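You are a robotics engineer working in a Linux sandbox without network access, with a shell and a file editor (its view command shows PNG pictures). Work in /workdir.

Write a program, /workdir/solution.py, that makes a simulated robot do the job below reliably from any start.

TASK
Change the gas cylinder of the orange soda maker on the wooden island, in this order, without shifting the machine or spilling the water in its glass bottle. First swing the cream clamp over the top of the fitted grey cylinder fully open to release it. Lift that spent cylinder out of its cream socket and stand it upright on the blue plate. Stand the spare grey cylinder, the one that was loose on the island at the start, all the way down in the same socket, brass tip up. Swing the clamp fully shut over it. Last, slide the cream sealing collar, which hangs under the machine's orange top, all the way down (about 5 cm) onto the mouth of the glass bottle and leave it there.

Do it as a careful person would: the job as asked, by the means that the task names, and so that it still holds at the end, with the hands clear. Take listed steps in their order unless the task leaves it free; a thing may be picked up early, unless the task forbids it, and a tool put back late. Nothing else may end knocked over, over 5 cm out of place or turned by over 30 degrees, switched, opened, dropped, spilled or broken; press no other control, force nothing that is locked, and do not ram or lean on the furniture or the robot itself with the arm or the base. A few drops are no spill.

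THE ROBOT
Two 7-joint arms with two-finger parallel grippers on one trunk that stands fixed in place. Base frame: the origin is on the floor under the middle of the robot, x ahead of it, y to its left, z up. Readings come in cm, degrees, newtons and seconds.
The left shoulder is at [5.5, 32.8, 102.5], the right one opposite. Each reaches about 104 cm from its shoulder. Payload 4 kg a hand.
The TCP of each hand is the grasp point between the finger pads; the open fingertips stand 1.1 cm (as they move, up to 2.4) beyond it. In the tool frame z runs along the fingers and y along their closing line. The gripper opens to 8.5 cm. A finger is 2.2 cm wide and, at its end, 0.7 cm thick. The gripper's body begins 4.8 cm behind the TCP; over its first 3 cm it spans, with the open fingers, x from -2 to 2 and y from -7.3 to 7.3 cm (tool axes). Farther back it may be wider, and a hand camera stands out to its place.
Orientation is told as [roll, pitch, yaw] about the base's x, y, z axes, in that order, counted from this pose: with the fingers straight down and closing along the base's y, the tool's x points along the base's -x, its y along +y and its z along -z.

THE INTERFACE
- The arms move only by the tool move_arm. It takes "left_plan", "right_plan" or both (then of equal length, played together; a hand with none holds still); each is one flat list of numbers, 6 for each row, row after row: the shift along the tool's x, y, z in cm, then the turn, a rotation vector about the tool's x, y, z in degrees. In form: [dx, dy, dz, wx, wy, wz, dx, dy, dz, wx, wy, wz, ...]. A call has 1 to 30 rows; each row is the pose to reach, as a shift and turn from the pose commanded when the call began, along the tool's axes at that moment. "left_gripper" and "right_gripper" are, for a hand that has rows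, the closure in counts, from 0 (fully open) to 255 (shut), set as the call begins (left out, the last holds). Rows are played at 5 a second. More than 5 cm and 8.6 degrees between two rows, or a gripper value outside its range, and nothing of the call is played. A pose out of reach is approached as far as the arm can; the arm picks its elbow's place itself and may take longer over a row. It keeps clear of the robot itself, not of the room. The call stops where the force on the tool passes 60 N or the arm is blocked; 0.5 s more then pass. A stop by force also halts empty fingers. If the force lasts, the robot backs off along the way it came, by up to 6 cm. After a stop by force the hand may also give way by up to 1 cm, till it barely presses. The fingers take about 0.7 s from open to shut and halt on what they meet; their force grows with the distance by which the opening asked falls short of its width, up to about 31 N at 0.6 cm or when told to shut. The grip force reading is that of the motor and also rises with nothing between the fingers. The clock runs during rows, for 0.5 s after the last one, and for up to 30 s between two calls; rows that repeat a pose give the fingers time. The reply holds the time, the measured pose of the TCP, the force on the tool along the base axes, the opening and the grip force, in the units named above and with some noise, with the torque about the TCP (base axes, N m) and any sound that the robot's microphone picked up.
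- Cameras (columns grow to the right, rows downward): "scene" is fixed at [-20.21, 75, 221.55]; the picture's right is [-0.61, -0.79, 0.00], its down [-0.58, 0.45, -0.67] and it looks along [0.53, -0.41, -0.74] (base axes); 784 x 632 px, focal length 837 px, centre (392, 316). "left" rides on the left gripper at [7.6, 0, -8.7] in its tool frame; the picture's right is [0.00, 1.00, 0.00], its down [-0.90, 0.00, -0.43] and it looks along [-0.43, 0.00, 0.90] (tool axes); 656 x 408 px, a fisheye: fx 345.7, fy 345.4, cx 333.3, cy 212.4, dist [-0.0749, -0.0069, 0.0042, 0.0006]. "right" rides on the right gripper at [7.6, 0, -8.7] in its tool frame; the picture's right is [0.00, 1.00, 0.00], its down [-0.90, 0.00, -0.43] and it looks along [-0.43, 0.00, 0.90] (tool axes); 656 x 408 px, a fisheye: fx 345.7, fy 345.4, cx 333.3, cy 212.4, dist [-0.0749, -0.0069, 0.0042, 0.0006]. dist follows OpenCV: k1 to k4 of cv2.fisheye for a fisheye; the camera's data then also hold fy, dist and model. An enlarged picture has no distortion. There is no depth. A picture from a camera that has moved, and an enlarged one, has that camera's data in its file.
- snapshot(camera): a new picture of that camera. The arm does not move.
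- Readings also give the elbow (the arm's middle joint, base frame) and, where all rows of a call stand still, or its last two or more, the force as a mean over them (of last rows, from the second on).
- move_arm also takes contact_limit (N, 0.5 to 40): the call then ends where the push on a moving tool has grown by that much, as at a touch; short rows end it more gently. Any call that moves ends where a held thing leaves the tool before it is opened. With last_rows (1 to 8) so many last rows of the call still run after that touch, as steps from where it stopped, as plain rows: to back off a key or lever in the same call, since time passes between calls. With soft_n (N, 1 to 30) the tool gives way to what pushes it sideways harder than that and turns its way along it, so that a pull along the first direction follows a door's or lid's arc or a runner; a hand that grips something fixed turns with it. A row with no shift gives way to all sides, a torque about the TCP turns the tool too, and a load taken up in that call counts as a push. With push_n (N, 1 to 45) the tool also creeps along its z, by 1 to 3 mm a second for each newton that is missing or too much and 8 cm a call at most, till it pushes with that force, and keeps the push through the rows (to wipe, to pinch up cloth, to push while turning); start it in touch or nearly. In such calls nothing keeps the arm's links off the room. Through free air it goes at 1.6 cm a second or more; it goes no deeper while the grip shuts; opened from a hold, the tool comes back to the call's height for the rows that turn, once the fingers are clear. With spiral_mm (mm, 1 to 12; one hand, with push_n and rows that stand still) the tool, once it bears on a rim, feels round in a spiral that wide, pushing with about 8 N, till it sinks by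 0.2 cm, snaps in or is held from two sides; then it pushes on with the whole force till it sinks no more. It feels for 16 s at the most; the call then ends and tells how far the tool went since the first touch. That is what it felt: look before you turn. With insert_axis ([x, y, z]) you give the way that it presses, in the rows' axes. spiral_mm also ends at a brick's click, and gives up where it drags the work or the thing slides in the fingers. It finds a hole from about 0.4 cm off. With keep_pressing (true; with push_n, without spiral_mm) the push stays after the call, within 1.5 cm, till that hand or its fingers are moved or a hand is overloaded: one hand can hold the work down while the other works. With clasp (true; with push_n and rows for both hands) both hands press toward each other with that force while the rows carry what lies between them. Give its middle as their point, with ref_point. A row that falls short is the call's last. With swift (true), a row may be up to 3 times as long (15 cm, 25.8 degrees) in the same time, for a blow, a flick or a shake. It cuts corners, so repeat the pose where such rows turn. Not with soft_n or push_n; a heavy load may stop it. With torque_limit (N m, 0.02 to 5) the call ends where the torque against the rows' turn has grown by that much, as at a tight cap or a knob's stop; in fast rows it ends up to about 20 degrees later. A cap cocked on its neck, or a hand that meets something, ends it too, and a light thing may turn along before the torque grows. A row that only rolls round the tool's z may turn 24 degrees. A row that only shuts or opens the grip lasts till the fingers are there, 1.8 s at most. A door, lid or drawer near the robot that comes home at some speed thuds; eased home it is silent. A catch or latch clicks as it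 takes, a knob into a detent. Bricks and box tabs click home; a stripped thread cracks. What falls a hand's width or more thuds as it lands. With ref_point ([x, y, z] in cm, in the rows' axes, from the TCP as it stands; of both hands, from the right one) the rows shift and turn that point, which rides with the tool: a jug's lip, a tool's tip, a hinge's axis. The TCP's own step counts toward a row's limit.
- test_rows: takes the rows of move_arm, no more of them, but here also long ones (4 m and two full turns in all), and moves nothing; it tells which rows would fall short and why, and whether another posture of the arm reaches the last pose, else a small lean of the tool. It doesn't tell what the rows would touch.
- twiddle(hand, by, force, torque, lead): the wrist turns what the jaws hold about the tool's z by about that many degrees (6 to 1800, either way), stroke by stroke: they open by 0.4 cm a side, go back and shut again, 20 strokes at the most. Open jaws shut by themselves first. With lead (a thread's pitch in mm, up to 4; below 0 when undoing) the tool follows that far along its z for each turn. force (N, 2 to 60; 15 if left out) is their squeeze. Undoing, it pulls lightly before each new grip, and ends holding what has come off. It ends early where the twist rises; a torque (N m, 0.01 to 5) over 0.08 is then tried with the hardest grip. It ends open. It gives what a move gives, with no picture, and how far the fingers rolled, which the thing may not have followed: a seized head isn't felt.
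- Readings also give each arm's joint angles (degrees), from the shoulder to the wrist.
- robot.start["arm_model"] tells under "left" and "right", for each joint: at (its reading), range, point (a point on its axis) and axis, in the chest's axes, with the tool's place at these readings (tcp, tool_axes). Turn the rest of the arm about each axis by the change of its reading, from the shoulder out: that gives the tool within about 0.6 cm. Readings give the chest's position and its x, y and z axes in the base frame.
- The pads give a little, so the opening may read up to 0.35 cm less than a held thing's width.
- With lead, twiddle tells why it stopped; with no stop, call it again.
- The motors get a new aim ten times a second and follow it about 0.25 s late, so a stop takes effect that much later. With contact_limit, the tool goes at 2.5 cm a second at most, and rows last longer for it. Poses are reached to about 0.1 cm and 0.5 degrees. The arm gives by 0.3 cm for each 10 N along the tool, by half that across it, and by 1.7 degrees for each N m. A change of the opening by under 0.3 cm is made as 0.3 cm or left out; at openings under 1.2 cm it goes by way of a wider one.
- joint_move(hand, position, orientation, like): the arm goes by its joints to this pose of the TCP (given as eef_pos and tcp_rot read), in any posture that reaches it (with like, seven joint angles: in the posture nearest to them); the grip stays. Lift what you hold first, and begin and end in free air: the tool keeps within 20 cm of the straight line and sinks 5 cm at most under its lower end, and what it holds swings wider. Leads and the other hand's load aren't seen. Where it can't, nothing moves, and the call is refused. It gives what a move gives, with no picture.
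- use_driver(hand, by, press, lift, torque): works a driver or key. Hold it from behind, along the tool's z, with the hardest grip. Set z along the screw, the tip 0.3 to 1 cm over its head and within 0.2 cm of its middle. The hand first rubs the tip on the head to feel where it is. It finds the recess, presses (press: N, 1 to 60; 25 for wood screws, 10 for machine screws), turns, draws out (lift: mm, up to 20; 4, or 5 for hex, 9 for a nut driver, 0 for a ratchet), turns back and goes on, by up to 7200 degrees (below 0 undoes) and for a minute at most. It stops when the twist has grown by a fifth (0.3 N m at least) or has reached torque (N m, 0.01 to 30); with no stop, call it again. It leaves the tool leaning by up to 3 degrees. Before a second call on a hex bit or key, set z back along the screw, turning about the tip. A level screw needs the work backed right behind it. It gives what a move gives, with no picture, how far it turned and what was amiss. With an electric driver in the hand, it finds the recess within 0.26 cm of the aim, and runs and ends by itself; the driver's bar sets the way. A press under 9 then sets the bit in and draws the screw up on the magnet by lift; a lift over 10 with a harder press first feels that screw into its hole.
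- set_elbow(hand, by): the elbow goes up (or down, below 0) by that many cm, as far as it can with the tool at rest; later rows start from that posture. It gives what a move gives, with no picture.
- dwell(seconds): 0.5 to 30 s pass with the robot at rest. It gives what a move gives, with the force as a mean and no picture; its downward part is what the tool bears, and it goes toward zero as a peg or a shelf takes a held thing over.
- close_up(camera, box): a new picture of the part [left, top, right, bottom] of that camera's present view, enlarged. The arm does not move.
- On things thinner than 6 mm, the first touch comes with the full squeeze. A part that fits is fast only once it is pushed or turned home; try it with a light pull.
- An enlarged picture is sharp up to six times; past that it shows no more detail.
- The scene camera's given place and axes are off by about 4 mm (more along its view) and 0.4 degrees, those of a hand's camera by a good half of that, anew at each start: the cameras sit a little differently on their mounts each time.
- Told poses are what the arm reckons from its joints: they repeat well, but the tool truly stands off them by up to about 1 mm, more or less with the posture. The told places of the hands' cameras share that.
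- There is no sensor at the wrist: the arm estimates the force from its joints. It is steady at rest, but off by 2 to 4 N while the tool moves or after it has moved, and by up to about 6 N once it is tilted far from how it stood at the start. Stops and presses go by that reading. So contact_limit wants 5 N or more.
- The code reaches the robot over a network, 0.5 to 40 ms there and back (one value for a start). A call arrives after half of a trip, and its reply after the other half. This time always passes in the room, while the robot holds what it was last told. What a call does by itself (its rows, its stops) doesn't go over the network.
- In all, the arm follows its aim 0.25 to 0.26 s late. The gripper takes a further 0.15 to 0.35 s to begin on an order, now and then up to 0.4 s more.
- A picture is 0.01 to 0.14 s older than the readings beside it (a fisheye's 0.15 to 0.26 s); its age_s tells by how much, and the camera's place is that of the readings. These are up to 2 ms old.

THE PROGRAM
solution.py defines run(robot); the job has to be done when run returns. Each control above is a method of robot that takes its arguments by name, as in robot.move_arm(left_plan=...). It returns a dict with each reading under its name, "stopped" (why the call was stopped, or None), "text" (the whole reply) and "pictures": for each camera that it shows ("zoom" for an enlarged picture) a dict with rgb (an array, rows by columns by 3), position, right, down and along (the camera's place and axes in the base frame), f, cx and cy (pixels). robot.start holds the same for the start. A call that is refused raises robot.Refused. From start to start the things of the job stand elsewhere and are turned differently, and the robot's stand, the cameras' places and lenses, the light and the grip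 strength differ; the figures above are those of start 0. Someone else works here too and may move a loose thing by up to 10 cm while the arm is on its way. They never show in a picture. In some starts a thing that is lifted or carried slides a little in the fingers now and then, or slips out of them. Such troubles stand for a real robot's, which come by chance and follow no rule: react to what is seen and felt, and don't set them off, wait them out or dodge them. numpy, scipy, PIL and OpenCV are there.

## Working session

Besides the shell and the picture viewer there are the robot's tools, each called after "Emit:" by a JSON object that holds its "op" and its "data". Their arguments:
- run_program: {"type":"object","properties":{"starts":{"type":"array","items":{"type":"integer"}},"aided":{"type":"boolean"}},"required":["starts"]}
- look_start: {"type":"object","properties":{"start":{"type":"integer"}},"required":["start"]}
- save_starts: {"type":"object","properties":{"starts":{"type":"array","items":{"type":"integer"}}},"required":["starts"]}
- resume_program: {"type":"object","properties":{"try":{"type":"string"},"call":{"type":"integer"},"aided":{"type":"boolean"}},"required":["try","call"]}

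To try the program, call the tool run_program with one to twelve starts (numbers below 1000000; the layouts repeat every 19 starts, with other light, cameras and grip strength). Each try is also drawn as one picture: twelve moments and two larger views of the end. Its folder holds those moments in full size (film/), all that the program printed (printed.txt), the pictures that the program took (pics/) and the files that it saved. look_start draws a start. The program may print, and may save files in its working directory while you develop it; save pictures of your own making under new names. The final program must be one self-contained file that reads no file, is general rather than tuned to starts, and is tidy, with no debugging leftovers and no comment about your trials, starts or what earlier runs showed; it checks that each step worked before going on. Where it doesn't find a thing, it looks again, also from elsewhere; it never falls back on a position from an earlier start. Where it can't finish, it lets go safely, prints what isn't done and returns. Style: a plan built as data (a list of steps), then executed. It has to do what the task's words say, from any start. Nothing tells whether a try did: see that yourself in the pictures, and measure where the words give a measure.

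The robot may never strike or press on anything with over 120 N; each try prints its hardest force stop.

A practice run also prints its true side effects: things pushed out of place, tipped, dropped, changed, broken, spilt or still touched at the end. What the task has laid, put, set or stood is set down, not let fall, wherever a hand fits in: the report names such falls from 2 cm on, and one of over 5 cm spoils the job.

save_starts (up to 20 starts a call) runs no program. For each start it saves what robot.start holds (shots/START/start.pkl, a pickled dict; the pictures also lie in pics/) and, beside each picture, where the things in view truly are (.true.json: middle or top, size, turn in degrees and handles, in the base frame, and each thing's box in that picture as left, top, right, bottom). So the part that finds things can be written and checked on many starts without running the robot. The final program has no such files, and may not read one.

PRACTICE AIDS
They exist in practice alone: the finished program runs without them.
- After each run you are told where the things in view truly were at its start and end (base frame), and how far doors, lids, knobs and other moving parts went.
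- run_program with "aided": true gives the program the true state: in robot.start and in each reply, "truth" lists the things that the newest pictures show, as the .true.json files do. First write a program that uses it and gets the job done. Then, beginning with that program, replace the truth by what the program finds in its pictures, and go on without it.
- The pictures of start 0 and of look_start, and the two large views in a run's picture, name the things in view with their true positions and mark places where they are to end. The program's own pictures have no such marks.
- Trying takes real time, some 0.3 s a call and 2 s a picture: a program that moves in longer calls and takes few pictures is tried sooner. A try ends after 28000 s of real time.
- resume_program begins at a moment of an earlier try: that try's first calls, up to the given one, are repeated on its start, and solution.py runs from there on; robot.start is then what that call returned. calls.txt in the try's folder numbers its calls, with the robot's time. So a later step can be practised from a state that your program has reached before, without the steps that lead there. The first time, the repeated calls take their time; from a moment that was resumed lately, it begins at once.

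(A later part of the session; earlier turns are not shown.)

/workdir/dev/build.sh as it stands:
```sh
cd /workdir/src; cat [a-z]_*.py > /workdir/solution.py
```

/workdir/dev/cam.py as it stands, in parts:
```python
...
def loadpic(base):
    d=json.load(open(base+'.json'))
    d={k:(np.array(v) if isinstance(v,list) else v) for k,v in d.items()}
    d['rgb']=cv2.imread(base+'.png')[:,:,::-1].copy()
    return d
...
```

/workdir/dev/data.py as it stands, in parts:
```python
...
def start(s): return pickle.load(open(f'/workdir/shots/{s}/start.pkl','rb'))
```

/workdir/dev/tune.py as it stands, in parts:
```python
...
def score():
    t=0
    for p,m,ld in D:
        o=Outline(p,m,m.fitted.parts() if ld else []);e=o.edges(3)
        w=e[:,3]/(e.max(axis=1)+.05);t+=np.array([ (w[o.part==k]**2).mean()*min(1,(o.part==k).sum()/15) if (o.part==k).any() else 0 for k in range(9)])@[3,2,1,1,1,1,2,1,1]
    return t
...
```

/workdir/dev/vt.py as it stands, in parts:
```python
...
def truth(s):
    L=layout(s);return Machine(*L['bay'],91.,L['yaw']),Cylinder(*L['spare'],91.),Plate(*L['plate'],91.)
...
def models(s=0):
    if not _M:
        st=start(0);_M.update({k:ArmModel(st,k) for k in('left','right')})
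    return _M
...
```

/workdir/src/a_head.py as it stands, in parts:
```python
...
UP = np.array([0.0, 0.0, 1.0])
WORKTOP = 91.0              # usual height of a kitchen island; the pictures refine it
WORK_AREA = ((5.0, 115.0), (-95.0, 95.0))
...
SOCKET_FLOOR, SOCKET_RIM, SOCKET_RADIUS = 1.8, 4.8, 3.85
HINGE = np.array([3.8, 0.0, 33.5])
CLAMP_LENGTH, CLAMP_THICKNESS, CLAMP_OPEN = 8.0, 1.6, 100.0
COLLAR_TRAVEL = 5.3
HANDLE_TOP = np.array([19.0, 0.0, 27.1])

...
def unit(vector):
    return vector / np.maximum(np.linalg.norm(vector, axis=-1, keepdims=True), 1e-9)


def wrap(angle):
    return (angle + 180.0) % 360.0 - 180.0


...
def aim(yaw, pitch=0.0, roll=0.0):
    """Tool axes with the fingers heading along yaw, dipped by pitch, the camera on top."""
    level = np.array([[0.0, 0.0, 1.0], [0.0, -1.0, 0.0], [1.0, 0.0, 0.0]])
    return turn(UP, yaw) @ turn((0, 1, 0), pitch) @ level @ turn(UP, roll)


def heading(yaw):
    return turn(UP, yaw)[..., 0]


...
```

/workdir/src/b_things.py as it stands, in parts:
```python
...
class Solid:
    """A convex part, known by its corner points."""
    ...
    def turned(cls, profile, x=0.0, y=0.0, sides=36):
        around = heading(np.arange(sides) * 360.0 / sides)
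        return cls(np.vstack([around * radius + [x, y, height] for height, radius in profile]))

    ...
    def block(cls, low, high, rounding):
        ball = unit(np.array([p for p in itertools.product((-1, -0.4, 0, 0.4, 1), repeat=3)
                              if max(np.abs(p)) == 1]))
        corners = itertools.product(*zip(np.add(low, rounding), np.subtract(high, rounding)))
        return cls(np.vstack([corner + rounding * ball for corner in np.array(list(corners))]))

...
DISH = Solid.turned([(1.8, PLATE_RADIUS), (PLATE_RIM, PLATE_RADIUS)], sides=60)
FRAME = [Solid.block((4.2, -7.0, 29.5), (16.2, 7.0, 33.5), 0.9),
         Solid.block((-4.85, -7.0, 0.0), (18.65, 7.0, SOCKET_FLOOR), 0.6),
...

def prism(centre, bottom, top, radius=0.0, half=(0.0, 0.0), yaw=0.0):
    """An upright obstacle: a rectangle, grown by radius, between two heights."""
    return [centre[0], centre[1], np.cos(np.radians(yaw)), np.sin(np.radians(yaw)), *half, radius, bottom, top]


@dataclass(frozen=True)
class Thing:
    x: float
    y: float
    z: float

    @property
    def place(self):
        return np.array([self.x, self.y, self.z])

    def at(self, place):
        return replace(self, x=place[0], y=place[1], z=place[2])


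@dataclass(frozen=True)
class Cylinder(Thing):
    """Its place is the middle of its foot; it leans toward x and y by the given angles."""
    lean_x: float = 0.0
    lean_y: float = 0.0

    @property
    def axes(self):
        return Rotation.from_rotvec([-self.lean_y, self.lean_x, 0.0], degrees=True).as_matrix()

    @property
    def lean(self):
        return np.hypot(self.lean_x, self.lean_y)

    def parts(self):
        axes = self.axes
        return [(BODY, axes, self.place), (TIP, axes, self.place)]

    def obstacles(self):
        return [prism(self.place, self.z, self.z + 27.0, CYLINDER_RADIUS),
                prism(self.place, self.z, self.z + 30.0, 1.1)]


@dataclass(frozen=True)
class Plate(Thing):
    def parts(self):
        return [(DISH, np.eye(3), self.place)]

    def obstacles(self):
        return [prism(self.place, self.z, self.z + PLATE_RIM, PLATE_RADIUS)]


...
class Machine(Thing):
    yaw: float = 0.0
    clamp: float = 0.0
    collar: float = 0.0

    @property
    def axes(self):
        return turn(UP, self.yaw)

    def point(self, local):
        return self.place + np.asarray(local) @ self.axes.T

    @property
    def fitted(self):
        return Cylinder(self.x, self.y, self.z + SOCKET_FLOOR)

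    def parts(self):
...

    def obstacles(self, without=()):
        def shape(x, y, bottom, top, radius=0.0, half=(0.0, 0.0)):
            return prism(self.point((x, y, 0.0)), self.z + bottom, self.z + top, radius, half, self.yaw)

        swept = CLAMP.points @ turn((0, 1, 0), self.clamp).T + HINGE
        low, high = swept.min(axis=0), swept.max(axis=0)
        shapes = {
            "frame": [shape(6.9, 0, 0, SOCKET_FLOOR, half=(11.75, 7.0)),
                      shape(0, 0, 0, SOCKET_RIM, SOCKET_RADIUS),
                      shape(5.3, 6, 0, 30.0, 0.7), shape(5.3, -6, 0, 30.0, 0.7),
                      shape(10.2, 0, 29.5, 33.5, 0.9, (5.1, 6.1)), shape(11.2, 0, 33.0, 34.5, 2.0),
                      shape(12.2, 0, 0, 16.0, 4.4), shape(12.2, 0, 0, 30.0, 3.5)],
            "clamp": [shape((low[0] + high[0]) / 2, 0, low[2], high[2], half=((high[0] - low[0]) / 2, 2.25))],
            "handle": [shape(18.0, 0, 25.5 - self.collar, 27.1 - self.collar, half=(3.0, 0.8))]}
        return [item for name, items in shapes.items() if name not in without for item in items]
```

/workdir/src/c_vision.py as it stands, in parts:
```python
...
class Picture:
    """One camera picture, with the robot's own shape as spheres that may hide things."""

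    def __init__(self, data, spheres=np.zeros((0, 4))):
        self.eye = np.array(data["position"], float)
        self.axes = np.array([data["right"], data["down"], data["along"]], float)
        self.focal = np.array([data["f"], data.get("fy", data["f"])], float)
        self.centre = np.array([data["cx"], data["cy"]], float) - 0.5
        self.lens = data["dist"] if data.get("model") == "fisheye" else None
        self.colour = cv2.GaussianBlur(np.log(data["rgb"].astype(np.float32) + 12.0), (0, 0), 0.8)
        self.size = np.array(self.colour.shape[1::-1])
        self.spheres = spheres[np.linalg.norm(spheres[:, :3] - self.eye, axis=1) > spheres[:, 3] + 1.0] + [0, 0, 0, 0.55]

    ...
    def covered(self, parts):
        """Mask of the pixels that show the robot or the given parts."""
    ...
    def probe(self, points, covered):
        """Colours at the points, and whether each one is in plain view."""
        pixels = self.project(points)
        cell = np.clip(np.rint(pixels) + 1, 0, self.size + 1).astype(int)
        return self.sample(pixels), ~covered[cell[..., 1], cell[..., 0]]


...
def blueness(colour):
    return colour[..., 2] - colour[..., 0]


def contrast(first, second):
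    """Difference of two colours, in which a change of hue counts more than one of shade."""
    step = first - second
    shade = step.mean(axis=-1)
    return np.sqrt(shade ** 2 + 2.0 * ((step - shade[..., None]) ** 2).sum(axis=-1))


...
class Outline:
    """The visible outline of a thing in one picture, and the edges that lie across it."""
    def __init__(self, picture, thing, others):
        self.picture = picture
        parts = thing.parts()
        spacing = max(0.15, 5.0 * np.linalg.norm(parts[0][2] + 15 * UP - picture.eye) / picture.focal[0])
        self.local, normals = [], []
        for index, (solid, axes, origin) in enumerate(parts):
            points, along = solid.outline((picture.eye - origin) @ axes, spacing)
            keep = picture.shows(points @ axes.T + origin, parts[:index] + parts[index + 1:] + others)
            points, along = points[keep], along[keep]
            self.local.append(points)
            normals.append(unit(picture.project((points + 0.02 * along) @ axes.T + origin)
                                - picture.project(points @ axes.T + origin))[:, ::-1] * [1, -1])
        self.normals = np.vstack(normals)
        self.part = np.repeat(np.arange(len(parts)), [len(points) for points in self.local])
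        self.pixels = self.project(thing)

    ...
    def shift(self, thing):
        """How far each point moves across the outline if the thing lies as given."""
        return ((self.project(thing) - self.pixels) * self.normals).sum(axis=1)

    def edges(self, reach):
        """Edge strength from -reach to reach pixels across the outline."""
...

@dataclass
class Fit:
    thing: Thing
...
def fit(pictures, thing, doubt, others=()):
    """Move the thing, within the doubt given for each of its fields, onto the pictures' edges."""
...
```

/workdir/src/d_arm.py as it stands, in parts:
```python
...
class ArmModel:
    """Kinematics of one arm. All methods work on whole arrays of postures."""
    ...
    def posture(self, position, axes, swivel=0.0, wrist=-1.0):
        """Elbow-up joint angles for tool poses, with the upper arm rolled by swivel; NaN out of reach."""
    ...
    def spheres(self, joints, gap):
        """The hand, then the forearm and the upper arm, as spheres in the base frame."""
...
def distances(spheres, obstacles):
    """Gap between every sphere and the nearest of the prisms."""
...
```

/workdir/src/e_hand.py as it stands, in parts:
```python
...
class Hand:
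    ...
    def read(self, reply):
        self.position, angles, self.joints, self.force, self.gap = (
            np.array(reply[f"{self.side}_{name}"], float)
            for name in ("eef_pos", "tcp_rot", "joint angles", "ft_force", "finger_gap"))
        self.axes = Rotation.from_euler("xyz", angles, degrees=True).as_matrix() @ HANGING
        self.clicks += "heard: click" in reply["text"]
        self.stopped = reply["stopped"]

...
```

```bash
cd /workdir; python3 - <<'E'
s=open('src/b_things.py').read()
a=s.index('FRAME = [');b=s.index('def prism')
s=s[:a]+'''FRAME = [Solid.block((4.2, -6.85, 29.7), (16.2, 6.85, 33.5), 0.95),
         Solid.block((-4.7, -6.95, 0.0), (18.8, 6.95, SOCKET_FLOOR), 0.75),
         Solid.turned([(SOCKET_FLOOR, SOCKET_RADIUS), (SOCKET_RIM, SOCKET_RADIUS)]),
         Solid.turned([(SOCKET_FLOOR, 0.7), (29.7, 0.7)], 5.3, 6.0, 12),
         Solid.turned([(SOCKET_FLOOR, 0.7), (29.7, 0.7)], 5.3, -6.0, 12),
         Solid.turned([(33.5, 1.95), (34.1, 1.95)], 11.2, 0.0, 24)]
CLAMP = Solid.block((-8.0, -2.2, -CLAMP_THICKNESS), (-0.2, 2.2, 0.0), 0.25)
COLLAR = [Solid.turned([(25.55, 3.2), (27.2, 3.2)], 12.2),
          Solid(Solid.turned([(15.4, 0.75), (20.75, 0.75)], 26.45, 0.0, 12).points[:, ::-1])]


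'''+s[b:]
open('src/b_things.py','w').write(s)
s=open('src/a_head.py').read()
s=s.replace("CLAMP_LENGTH, CLAMP_THICKNESS, CLAMP_OPEN = 8.0, 1.6, 100.0","CLAMP_THICKNESS, CLAMP_OPEN = 1.5, 100.0").replace("[19.0, 0.0, 27.1]","[19.0, 0.0, 27.2]")
open('src/a_head.py','w').write(s)
E
mv src/d_arm.py src/e_arm.py; mv src/e_hand.py src/f_hand.py
cat > src/d_find.py <<'E'


# ---------------------------------------------------------------- finding the things

AROUND = heading(np.arange(0.0, 360.0, 22.5))


def disc_score(picture, covered, places, height, inner, outer, feature, full):
    """How much of a ring round each place is higher in the feature than a wider ring."""
    inside, inside_seen = picture.probe(places[:, None] + height * UP + inner * AROUND, covered)
    outside, outside_seen = picture.probe(places[:, None] + height * UP + outer * AROUND, covered)
    step = np.clip((feature(inside) - feature(outside)) / full, -1.0, 1.0)
    return (step * (inside_seen & outside_seen)).mean(axis=1)


def machine_score(picture, covered, places):
    return disc_score(picture, covered, places, 32.0, 4.5, 12.0, pinkness, 0.3)


def plate_score(picture, covered, places):
    return disc_score(picture, covered, places, 1.5, 8.5, 12.5, blueness, 0.8)


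def cylinder_score(picture, covered, places):
    """How much the picture shows a grey column with a brass tip at each place."""
    aside = 4.6 * unit(np.cross(places - picture.eye, UP))[:, None]
    axis = places[:, None] + np.arange(3.0, 26.0, 2.0)[:, None] * UP
    (body, seen), (left, left_seen), (right, right_seen) = (
        picture.probe(axis + side * aside, covered) for side in (0, -1, 1))
    tip, tip_seen = picture.probe(places + 29.0 * UP, covered)
    grey = np.clip((blueness(body) - np.median(blueness(body)) - 0.25) / 0.25, -1.0, 1.0)
    edge = np.minimum(np.where(left_seen, contrast(body, left), 0.3), np.where(right_seen, contrast(body, right), 0.3))
    column = (np.minimum(grey, edge / 0.4 - 0.2) * seen).mean(axis=1)
    brass = np.clip((blueness(body[:, -1]) - blueness(tip)) / 0.4 - 1.0, -1.0, 1.0) * (tip_seen & seen[:, -1])
    return column + 0.4 * np.minimum(brass, 2.0 * grey[:, -1])


def likely_places(pictures, score, area, others, count):
    """The best few peaks of a score, summed over the pictures, within an area of the island's top."""
    xs, ys = (np.arange(low, high, 1.25) for low, high in area)
    places = np.stack(np.meshgrid(xs, ys, [WORKTOP]), axis=-1).reshape(-1, 3)
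    parts = [part for other in others for part in other.parts()]
    total = sum(score(picture, picture.covered(parts), places) for picture in pictures)
    if others:
        footprints = [shape for other in others for shape in other.obstacles() if shape[-1] > WORKTOP + 3.0]
        total[distances(np.c_[places + 2.0 * UP, np.zeros(len(places))], footprints) < 2.0] = 0.0
    grid = total.reshape(len(ys), len(xs))
    peaks = np.flatnonzero((grid == ndimage.maximum_filter(grid, 7)) & (grid > 0.15))
    return places[peaks[np.argsort(-total[peaks])[:count]]]


def machine_guesses(pictures, top):
    """Machines whose orange top is over the given place, turned so as to match the edges best."""
    def merit(machine):
        strength = np.concatenate([Outline(picture, machine, []).edges(5).max(axis=1) for picture in pictures])
        return (strength / (strength + 0.3)).sum() / (len(strength) + 20)

    return sorted((Machine(*(top - 10.2 * heading(yaw)), yaw) for yaw in range(0, 360, 15)), key=merit)[-3:]
E
sh dev/build.sh; cd dev; cat > det.py <<'E'
from vt import *
import pickle
def spheres_of(st):
    M={k:ArmModel(st,k) for k in('left','right')}
    return np.vstack([M[k].spheres(np.array(st[k+'_joint angles']),8.5) for k in M])
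def start_pics(s,cams=('scene','left','right')):
    st=start(s);sp=spheres_of(st);return [Picture(st['pictures'][c],sp) for c in cams]
def survey_pics(s):
    M=models();sp=np.vstack([M[k].spheres(M[k].posture(np.array([44,sg*40,141.]),aim(-5*sg,35),0.,1.),8.5) for k,sg in(('left',1),('right',-1))])
    return [Picture(loadpic(sorted(glob.glob(f'../runs/012_start{s}/pics/*_{c}.png'))[-1][:-4]),sp) for c in('scene','left','right')]
if __name__=='__main__':
  for s in list(range(0,79,3))+[100,101,102,103]:
    P=start_pics(s) if s<100 else survey_pics(s);m,sp,pl=truth(s);t=time.time()
    a=likely_places(P,machine_score,WORK_AREA,[],3);b=likely_places(P,plate_score,WORK_AREA,[m,m.fitted],3);c=likely_places(P,cylinder_score,WORK_AREA,[m,m.fitted,pl],4)
    t=time.time()-t;g=machine_guesses(P,a[0])
    D=lambda A,p:np.linalg.norm(A-p,axis=1).round(1)
    print(s,D(a,m.point((10.2,0,0))),[int(wrap(x.yaw-m.yaw)) for x in g[::-1]],D(b,pl.place),D(c,sp.place),round(t,1))
E
python3 det.py
```

```text
0 [ 1.3 28.  75.9] [0, 15, -15] [ 1.8 42.2 67.5] [ 2.7 73.1] 0.8
3 [ 1.3 26.7 22.1] [0, -15, 15] [ 1.1 49.4 29. ] [1.3] 0.7
6 [ 2.4 11.7 20. ] [15, 0, 120] [ 1.4 72.9 36.9] [ 3.  68.9] 0.8
9 [ 1.6 33.2 29.5] [0, -15, -30] [ 2.2 56.9 60.7] [1.1] 0.6
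12 [ 1.3 28.4 41.9] [0, -15, 15] [ 1.2  1.1 85.1] [2.7] 0.7
15 [ 2.4 32.9 30.5] [0, -15, 15] [  0.1   1.2 142.1] [3.6] 0.7
18 [ 2.  24.1 34.7] [0, -15, 15] [ 1.6  1.7 26.4] [2.7] 0.7
21 [ 1.5 18.  24.4] [90, 0, -15] [ 1.4 75.1 39. ] [ 0.4 53.9 68.9 59.7] 0.7
24 [ 2.1 28.3 62.4] [0, 90, -90] [ 0.8 48.4 60.8] [] 0.7
27 [ 3.8 36.2 36.1] [30, 15, 45] [1.3 0.5 1.4] [ 1.8 50.  42.9] 0.8
30 [ 1.1 11.9 23.5] [0, -15, 15] [ 0.4  0.9 32.5] [2.] 0.8
33 [ 0.9 19.4 22.4] [0, 15, 90] [ 1.8 47.9 57.6] [ 0.5 51.8 59.7] 0.6
36 [ 3.  23.6 53.4] [15, 90, 0] [ 2.  53.8 97.1] [0.7] 0.6
39 [ 3.6 25.7 30.5] [0, 15, -15] [1.1 0.9 0.5] [4.] 0.7
42 [ 1.1 27.4 25.7] [0, -15, 15] [ 1.1 45.3 25.7] [1.4] 0.7
45 [ 2.1 29.2 28. ] [0, 90, 15] [ 0.9 65.6 41.7] [2.1] 0.6
48 [  2.1  33.  101.3] [0, 15, -15] [ 1.5 26.2 38.3] [ 1.5  3.8 73.5] 0.8
51 [ 3.9 24.9 44.2] [-15, 15, 0] [ 2.4 61.7 80.7] [3.9 2.6 7.2] 0.8
54 [ 3.3 10.2 18.6] [-90, 90, 75] [ 0.4 27.  47.8] [1.5] 0.7
57 [ 3.2 28.1  8.7] [15, 30, 45] [ 1.  41.  25.5] [0.7] 0.6
60 [ 3.5 51.6 26. ] [-15, 90, 15] [ 1.9 49.3 32.3] [1.3] 0.7
63 [ 0.7 34.7 47. ] [0, 15, 30] [ 1.2 31.1 29.7] [56.] 0.6
66 [ 2.1 23.5 33.3] [0, 15, -90] [ 2.6 52.9 70.3] [ 0.2 40.8 41.4] 0.7
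69 [ 0.8 12.6 11.4] [0, -15, 15] [  1.8  78.1 121. ] [2.1] 0.6
72 [ 1.9 29.7 22.1] [0, -15, 15] [ 1.2  0.1 43. ] [4.] 0.6
75 [ 2.8 32.6 27.6] [0, -15, 15] [  1.7  54.9 105.5] [4.1] 0.6
78 [ 3.1 22.9 21. ] [15, 30, -150] [ 1.4 59.6 31.4] [ 2.1 48.9] 0.7
100 [ 0.4 50.2 20.2] [0, -15, 15] [ 0.8 71.  47.6] [ 1.9 53. ] 0.7
101 [ 2.1 74.8 37.3] [-15, 0, -30] [ 1.6 85.5 70.1] [ 4.1  2.9 55.  81.1] 0.8
102 [  1.9  31.1 109.6] [0, -15, 15] [1.7 0.4 0.9] [ 1.2 52.6 45.9 48.3] 0.7
103 [ 1.3 84.9 30.1] [0, -15, 15] [ 1.4 72.  64.5] [ 0.4 62.3 55.2 73.2] 0.7
```

```bash
cd /workdir; python3 - <<'E'
s=open('src/d_find.py').read()
s=s.replace('''    if others:
        footprints = [shape for other in others for shape in other.obstacles() if shape[-1] > WORKTOP + 3.0]
        total[distances(np.c_[places + 2.0 * UP, np.zeros(len(places))], footprints) < 2.0] = 0.0
    grid = total.reshape(len(ys), len(xs))
    peaks = np.flatnonzero((grid == ndimage.maximum_filter(grid, 7)) & (grid > 0.15))
    return places[peaks[np.argsort(-total[peaks])[:count]]]''','''    footprints = [shape for other in others for shape in other.obstacles() if shape[-1] > WORKTOP + 3.0]
    total[distances(np.c_[places + 2.0 * UP, np.zeros(len(places))], footprints) < 2.0] = 0.0
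    grid = ndimage.gaussian_filter(total.reshape(len(ys), len(xs)), blur)
    peaks = np.flatnonzero((grid == ndimage.maximum_filter(grid, 7)) & (grid > 0.1))
    return places[peaks[np.argsort(-grid.ravel()[peaks])[:count]]]''').replace("area, others, count):","area, others, blur, count):")
s=s.replace("key=merit)[-3:]","key=merit)[:-5:-1]")
open('src/d_find.py','w').write(s)
E
sh dev/build.sh; cd dev; cat > t.py <<'E'
from det import *
import sys
for s in list(range(int(sys.argv[1]),79,6))+[100+int(sys.argv[1])]:
    P=start_pics(s) if s<100 else survey_pics(s);m,sp,pl=truth(s);t=time.time()
    a=likely_places(P,machine_score,WORK_AREA,[],2,2);b=likely_places(P,plate_score,WORK_AREA,[m,m.fitted],1.5,2);c=likely_places(P,cylinder_score,WORK_AREA,[m,m.fitted,pl],.7,3)
    def show(gs,doubt,others,T):
        out=''
        for g in gs:
            out+=' |'
            for p in P:
                f=fit([p],g,doubt,others)
                if f.points>5: out+=f" {np.linalg.norm(f.thing.place-T.place):.1f}:{f.support:.2f}/{f.points}"
        return out
    print(s,'M',np.linalg.norm(a[0]-m.point((10.2,0,0))).round(1),show(machine_guesses(P,a[0])+machine_guesses(P,a[1])[:1],dict(x=2,y=2,yaw=8),[],m))
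    print('   P',show([Plate(*x) for x in b],dict(x=1.5,y=1.5),[m,m.fitted],pl),'  C',show([Cylinder(*x) for x in c],dict(x=2,y=2),[m,m.fitted,pl],sp))
E
(OMP_NUM_THREADS=1 python3 t.py 0 > /tmp/a & OMP_NUM_THREADS=1 python3 t.py 3 >/tmp/b; wait); cat /tmp/a /tmp/b
```

```text
0 M 1.4  | 1.0:0.84/262 1.5:1.00/22 0.7:0.95/20 | 1.0:0.84/262 1.6:1.00/22 1.4:0.70/14 | 1.0:0.84/264 1.6:1.00/21 0.3:0.90/19 | 12.7:0.33/91 | 22.5:0.13/36 21.9:0.09/6
   P  | 0.8:1.00/63 0.2:0.92/225 | 44.9:0.17/8 41.2:0.26/40   C 
3 M 1.3  | 1.1:0.73/220 0.6:0.97/88 1.0:0.43/10 | 1.1:0.74/222 0.6:0.97/88 1.5:0.38/9 | 1.1:0.74/222 0.6:0.98/89 | 18.5:0.32/114 14.1:0.75/49 | 28.3:0.09/26
   P  | 1.1:1.00/78 0.2:1.00/181 | 28.4:0.35/22   C 
9 M 1.4  | 1.0:0.71/164 0.3:0.80/48 2.8:0.18/9 | 1.0:0.70/161 0.3:0.79/48 | 1.0:0.71/165 0.4:0.82/49 0.8:0.21/13 | 16.1:0.40/108 15.7:0.59/24 | 33.2:0.13/33
   P  | 0.6:1.00/70 | 56.4:0.21/12 59.1:0.12/22   C  | 1.1:0.93/55 0.3:0.98/80
15 M 0.6  | 0.9:0.75/190 0.6:0.80/16 3.0:0.73/11 | 0.9:0.76/192 3.3:0.56/9 | 0.9:0.76/192 1.0:0.88/14 2.8:0.56/10 | 9.9:0.31/72 | 27.2:0.09/23 29.1:0.19/16
   P  | 0.5:1.00/70 0.5:1.00/68 | 142.0:0.10/11   C  | 1.4:0.92/56
21 M 0.4  | 0.2:0.72/291 1.3:0.79/49 0.2:0.80/80 | 0.2:0.71/285 1.3:0.67/42 0.2:0.81/81 | 15.5:0.34/132 15.5:0.38/15 | 13.7:0.29/118 15.5:0.43/16 14.4:0.19/9 | 31.9:0.25/37
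   P  | 0.3:1.00/78 0.2:1.00/80 0.6:1.00/39 | 76.0:0.16/13   C  | 63.0:0.40/32 | 58.7:0.45/37 | 0.3:0.94/101 0.2:1.00/64
27 M 2.2  | 0.8:0.70/221 0.4:0.77/61 0.4:0.98/56 | 0.8:0.70/220 0.3:0.77/61 0.4:0.98/56 | 16.6:0.32/114 17.8:0.51/34 | 0.8:0.70/222 0.3:0.76/60 | 53.7:0.12/44 57.3:0.29/7
   P  | 0.4:1.00/84 0.2:1.00/40 0.9:1.00/51 | 47.7:0.32/13 46.3:0.14/12   C  | 1.0:0.97/70 0.2:1.00/21
33 M 0.8  | 0.3:0.79/306 0.2:0.85/143 | 13.5:0.29/109 16.5:0.60/27 | 12.8:0.27/95 14.8:0.29/13 | 0.3:0.80/308 0.2:0.85/142 | 30.3:0.03/9
   P  | 0.3:1.00/77 0.4:1.00/85 | 48.1:0.19/14 51.1:0.56/18   C  | 0.1:0.88/100 0.3:1.00/27 0.6:1.00/19
39 M 1.1  | 1.5:0.81/230 0.4:0.99/72 0.2:0.57/37 | 1.5:0.81/230 0.4:0.99/72 0.5:0.46/33 | 1.5:0.81/228 0.4:0.99/72 0.1:0.56/36 | 18.7:0.36/119 22.1:0.32/36 14.9:0.49/19 | 28.5:0.08/24 28.8:0.68/15
   P  | 0.8:1.00/77 0.2:0.95/154 | 31.0:0.27/13 31.1:0.23/11   C  | 2.7:0.89/33
45 M 1.2  | 1.5:0.70/179 0.1:0.73/162 | 1.5:0.70/179 0.1:0.74/163 0.7:0.88/14 | 17.1:0.31/94 16.0:0.34/91 | 1.5:0.70/179 0.1:0.73/162 | 39.6:0.14/44 40.4:0.09/25
   P  | 1.5:1.00/74 0.4:0.95/106 | 67.0:0.38/12 69.4:0.34/13   C  | 2.0:0.97/64 0.7:1.00/48
51 M 0.2  | 1.6:0.72/214 0.5:0.82/18 | 1.7:0.73/215 1.2:0.89/17 | 1.6:0.72/214 0.1:0.82/18 | 17.1:0.28/93 | 41.9:0.15/51
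   P  | 1.3:1.00/80 | 130.1:0.12/11   C  | 2.0:0.95/71
57 M 0.7  | 0.2:0.75/230 0.1:1.00/24 1.4:1.00/20 | 0.2:0.75/231 0.2:1.00/24 1.8:0.72/13 | 0.2:0.75/230 0.4:1.00/24 1.1:0.85/17 | 20.3:0.30/104 20.5:0.85/17 | 125.8:0.33/12
   P  | 0.2:1.00/76 0.3:0.48/118 | 41.1:0.22/34   C  | 0.1:0.97/72
63 M 1.5  | 0.6:0.73/197 0.5:0.90/19 0.4:0.62/206 | 0.6:0.72/195 1.3:0.81/17 1.8:0.37/113 | 0.6:0.73/196 1.9:0.82/18 0.4:0.62/206 | 16.2:0.37/119 14.0:0.35/18 15.6:0.34/90 | 49.3:0.11/40 50.2:0.21/8
   P  | 0.9:1.00/79 0.4:1.00/93 0.8:1.00/97 | 32.3:0.24/15 31.0:0.15/18   C Traceback (most recent call last):
  File "/workdir/dev/t.py", line 14, in <module>
    print(s,'M',np.linalg.norm(a[0]-m.point((10.2,0,0))).round(1),show(machine_guesses(P,a[0])+machine_guesses(P,a[1])[:1],dict(x=2,y=2,yaw=8),[],m))
                                                                                                                 ~^^^
IndexError: index 1 is out of bounds for axis 0 with size 1
Traceback (most recent call last):
  File "/workdir/dev/t.py", line 14, in <module>
    print(s,'M',np.linalg.norm(a[0]-m.point((10.2,0,0))).round(1),show(machine_guesses(P,a[0])+machine_guesses(P,a[1])[:1],dict(x=2,y=2,yaw=8),[],m))
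                                                                                                                 ~^^^
IndexError: index 1 is out of bounds for axis 0 with size 1
```

```bash
cd /workdir; python3 - <<'E'
s=open('src/c_vision.py').read()
a=s.index('@dataclass\nclass Fit')
s=s[:a]+'''@dataclass(frozen=True)
class Fit:
    thing: Thing
    hits: int           # points of the visible outline that lie on an edge
    misses: int         # those that do not
    distance: float     # from the camera

    @property
    def convincing(self):
        return self.hits >= self.thing.LEAST_HITS and self.hits > 1.4 * self.misses


def moved(thing, names, steps):
    return replace(thing, **{name: getattr(thing, name) + step for name, step in zip(names, steps)})


def best_trials(edges, slopes, trials, blur, total):
    """The trial steps that bring most of the outline onto edges, the best first."""
    last = edges.shape[1] - 1
    ridge = (edges >= ndimage.maximum_filter1d(edges, 3, axis=1)) * edges / (edges + 0.2)
    gain = np.max([ridge[:, np.clip(np.arange(last + 1) + offset, 0, last)] * np.exp(-0.5 * (offset / blur) ** 2)
                   for offset in range(-int(2 * blur) - 1, int(2 * blur) + 2)], axis=0)
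    columns = np.clip(np.rint(trials @ slopes.T).astype(int) + last // 2, 0, last)
    merit = gain[np.arange(len(edges)), columns].mean(axis=1) - 0.004 * ((total + trials) ** 2).sum(axis=1)
    return trials[np.argsort(-merit)[:25]]


def fine_step(edges, slopes, total):
    """Robust least-squares step onto the nearest edges, and which points then lie on one."""
    rows, reach = np.arange(len(edges)), edges.shape[1] // 2
    ridge = (edges[:, 1:-1] >= edges[:, :-2]) & (edges[:, 1:-1] >= edges[:, 2:])
    peak = (ridge * edges[:, 1:-1] * np.exp(-0.5 * (np.arange(1 - reach, reach) / 2.5) ** 2)).argmax(axis=1) + 1
    before, top, after = (edges[rows, peak + offset] for offset in (-1, 0, 1))
    miss = peak - reach + np.clip((after - before) / np.maximum(2 * (2 * top - before - after), 1e-6), -1, 1)
    strong = ridge[rows, peak - 1] * top / (top + 0.1)
    step = np.zeros_like(total)
    for _ in range(5):
        weight = strong / (1.0 + (miss - slopes @ step) ** 2) / 2.0
        step = np.linalg.solve(slopes.T @ (weight[:, None] * slopes) + np.eye(len(total)),
                               slopes.T @ (weight * miss) - total)
    return step, (np.abs(miss - slopes @ step) < 1.5) & (strong > 0.4)


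def fit(picture, thing, doubt, others=()):
    """Move the thing, within the doubt given for each of its fields, onto the picture's edges."""
    names, scale = list(doubt), np.array(list(doubt.values()), float)
    others = [part for other in others for part in other.parts()]
    distance = np.linalg.norm(thing.place + 15.0 * UP - picture.eye)
    random = np.random.default_rng(0)
    total, spread = np.zeros(len(names)), np.eye(len(names))
    for searching in [True] * 4 + [False] * 3:
        outline = Outline(picture, thing, others)
        if len(outline.pixels) < thing.LEAST_HITS:
            return Fit(thing, 0, 0, distance)
        slopes = np.column_stack([outline.shift(moved(thing, names, 0.02 * step)) / 0.02 for step in np.diag(scale)])
        if searching:
            sway = np.sqrt(((slopes @ spread) * slopes).sum(axis=1))
            trials = random.multivariate_normal(np.zeros(len(names)), spread, 2500)
            trials[0] = 0.0
            best = best_trials(outline.edges(int(np.clip(3.0 * np.percentile(sway, 90), 4, 90))),
                               slopes, trials, max(0.7, 0.15 * np.percentile(sway, 75)), total)
            step = best[0]
            spread = (best - step).T @ (best - step) / len(best) + 0.04 * spread
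        else:
            step, on_edge = fine_step(outline.edges(4), slopes, total)
        total += step
        thing = moved(thing, names, step * scale)
    return Fit(thing, int(on_edge.sum()), int((~on_edge).sum()), distance)
'''
s=s.replace('''        self.part = np.repeat(np.arange(len(parts)), [len(points) for points in self.local])
''','')
s=s.replace("def __init__(self, data, spheres=np.zeros((0, 4))):\n        self.eye = np.array(data[\"position\"], float)","def __init__(self, data, spheres, correction=0.0):\n        self.eye = np.array(data[\"position\"], float) + correction")
open('src/c_vision.py','w').write(s)

s=open('src/b_things.py').read()
s=s.replace('''    lean_y: float = 0.0

''','''    lean_y: float = 0.0

    LEAST_HITS = 28
    DOUBT = {"x": 1.0, "y": 1.0, "z": 0.15}

''')
s=s.replace('''class Plate(Thing):
''','''class Plate(Thing):
    LEAST_HITS = 25
    DOUBT = {"x": 1.0, "y": 1.0}

''')
s=s.replace('''    collar: float = 0.0

''','''    collar: float = 0.0

    LEAST_HITS = 80
    DOUBT = {"x": 0.8, "y": 0.8, "z": 0.15, "yaw": 1.5}

''')
s=s.replace('''class Thing:
    x: float
    y: float
    z: float
''','''class Thing:
    """Every kind has parts to be seen, obstacles to be avoided, and the hits and doubt of a fit."""
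    x: float = 0.0
    y: float = 0.0
    z: float = WORKTOP
''')
s=s.replace('''        return replace(self, x=place[0], y=place[1], z=place[2])
''','''        return replace(self, x=place[0], y=place[1], z=place[2])

    def distance(self, place):
        return np.hypot(self.x - place[0], self.y - place[1])
''')
s=s.replace("    def obstacles(self):","    def obstacles(self, without=()):")
open('src/b_things.py','w').write(s)

s=open('src/d_find.py').read()
a=s.index('def likely_places')
s=s[:a]+'''def likely_places(pictures, score, area, others):
    """The best few peaks of a score, summed over the pictures, within an area of the island's top."""
    xs, ys = (np.arange(low, high, 1.25) for low, high in area)
    places = np.stack(np.meshgrid(xs, ys, [WORKTOP]), axis=-1).reshape(-1, 3)
    parts = [part for other in others for part in other.parts()]
    total = sum(ndimage.maximum_filter(score(picture, picture.covered(parts), places).reshape(len(ys), -1), 3)
                for picture in pictures)
    tall = [shape for other in others for shape in other.obstacles() if shape[-1] > WORKTOP + 3.0]
    if score is cylinder_score:
        total *= distances(np.c_[places + 2.0 * UP, 0.0 * places[:, 0]], tall).reshape(total.shape) > 2.0
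    total = ndimage.gaussian_filter(total, 1.5)
    peaks = np.flatnonzero((total == ndimage.maximum_filter(total, 5)) & (total > 0.05))
    return places[peaks[np.argsort(-total.ravel()[peaks])[:5]]]


def machine_guesses(pictures, machine, top):
    """The machine with its orange top over the given place, in the turns that match the edges best."""
    def merit(guess):
        strength = np.concatenate([Outline(picture, guess, []).edges(5).max(axis=1) for picture in pictures])
        return -(strength / (strength + 0.3)).sum() / (len(strength) + 20)

    return sorted((replace(machine.at(top - 10.2 * heading(yaw)), yaw=yaw) for yaw in range(0, 360, 15)), key=merit)[:6]


def sighting(pictures, thing, doubt, others):
    """The convincing fit from the nearest camera, if there is one."""
    for picture in sorted(pictures, key=lambda picture: np.linalg.norm(picture.eye - thing.place)):
        found = fit(picture, thing, doubt, others)
        if found.convincing:
            return found
    return None


def seek(pictures, thing, area, others):
    """Find a thing of the given kind anywhere within the area."""
    score = {Machine: machine_score, Plate: plate_score, Cylinder: cylinder_score}[type(thing)]
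    for place in likely_places(pictures, score, area, others):
        if isinstance(thing, Machine):
            guesses, doubt = machine_guesses(pictures, thing, place), {"x": 2.0, "y": 2.0, "yaw": 8.0}
        else:
            guesses, doubt = [thing.at((*place[:2], thing.z))], {"x": 2.0, "y": 2.0}
        for guess in guesses:
            found = sighting(pictures, guess, doubt, others)
            if found:
                return found
    return None


def gauge(picture, machine, part, values, doubt, others):
    """The machine with its clamp or collar where the picture shows it, or None."""
    fits = [fit(picture, replace(machine, **{part: value}), {"x": 0.1, "y": 0.1, "z": 0.1, "yaw": 0.3, part: doubt}, others)
            for value in values]
    best = max(fits, key=lambda found: found.hits - found.misses)
    return best.thing if best.convincing else None
'''
open('src/d_find.py','w').write(s)
E
sh dev/build.sh; cd dev; cat > t.py <<'E'
from det import *
import sys
for s in list(range(int(sys.argv[1]),79,2))+[100+int(sys.argv[1]),102+int(sys.argv[1])]:
    P=start_pics(s) if s<100 else survey_pics(s);m,sp,pl=truth(s);t=time.time()
    a=seek(P,Machine(),WORK_AREA,[]);M=a.thing if a else m
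    b=seek(P,Plate(),WORK_AREA,[M,M.fitted]);c=seek(P,Cylinder(),WORK_AREA,[M,M.fitted,pl])
    e=[round(x.thing.distance(T.place),1) if x else None for x,T in((a,m),(b,pl),(c,sp))]
    if None in e or max(e)>2.2 or abs(wrap(M.yaw-m.yaw))>2: print(s,e,round(wrap(M.yaw-m.yaw),1),c and (c.hits,c.misses),round(time.time()-t,1))
E
(OMP_NUM_THREADS=1 python3 t.py 0 > /tmp/a & OMP_NUM_THREADS=1 python3 t.py 1 >/tmp/b; wait); cat /tmp/a /tmp/b | sed 's/np.float64//g'
```

```text
14 [(0.1), (0.2), None] 0.5 None 1.4
16 [(1.1), (0.2), None] -0.1 None 1.5
22 [(0.4), (0.2), None] 0.2 None 1.2
24 [(0.2), (0.4), None] 0.4 None 1.1
44 [(0.1), (0.4), None] 0.2 None 1.5
1 [(1.5), (0.2), (2.6)] 0.3 (42, 1) 1.4
13 [(1.4), (1.4), None] 0.0 None 1.3
25 [(0.8), (0.5), None] -0.0 None 1.4
35 [(0.7), (0.0), None] 0.3 None 1.4
39 [(1.5), (0.2), (2.7)] -0.3 (32, 2) 1.5
43 [(0.3), (0.2), None] 0.1 None 1.5
55 [(2.1), (0.3), (2.3)] 0.5 (60, 2) 1.5
59 [(1.0), (0.2), None] -0.4 None 1.4
63 [(0.4), (0.4), None] 0.4 None 1.4
75 [(0.3), (0.2), (2.6)] 0.6 (62, 1) 1.3
77 [(2.2), (0.3), (3.1)] 0.2 (53, 2) 1.2
```

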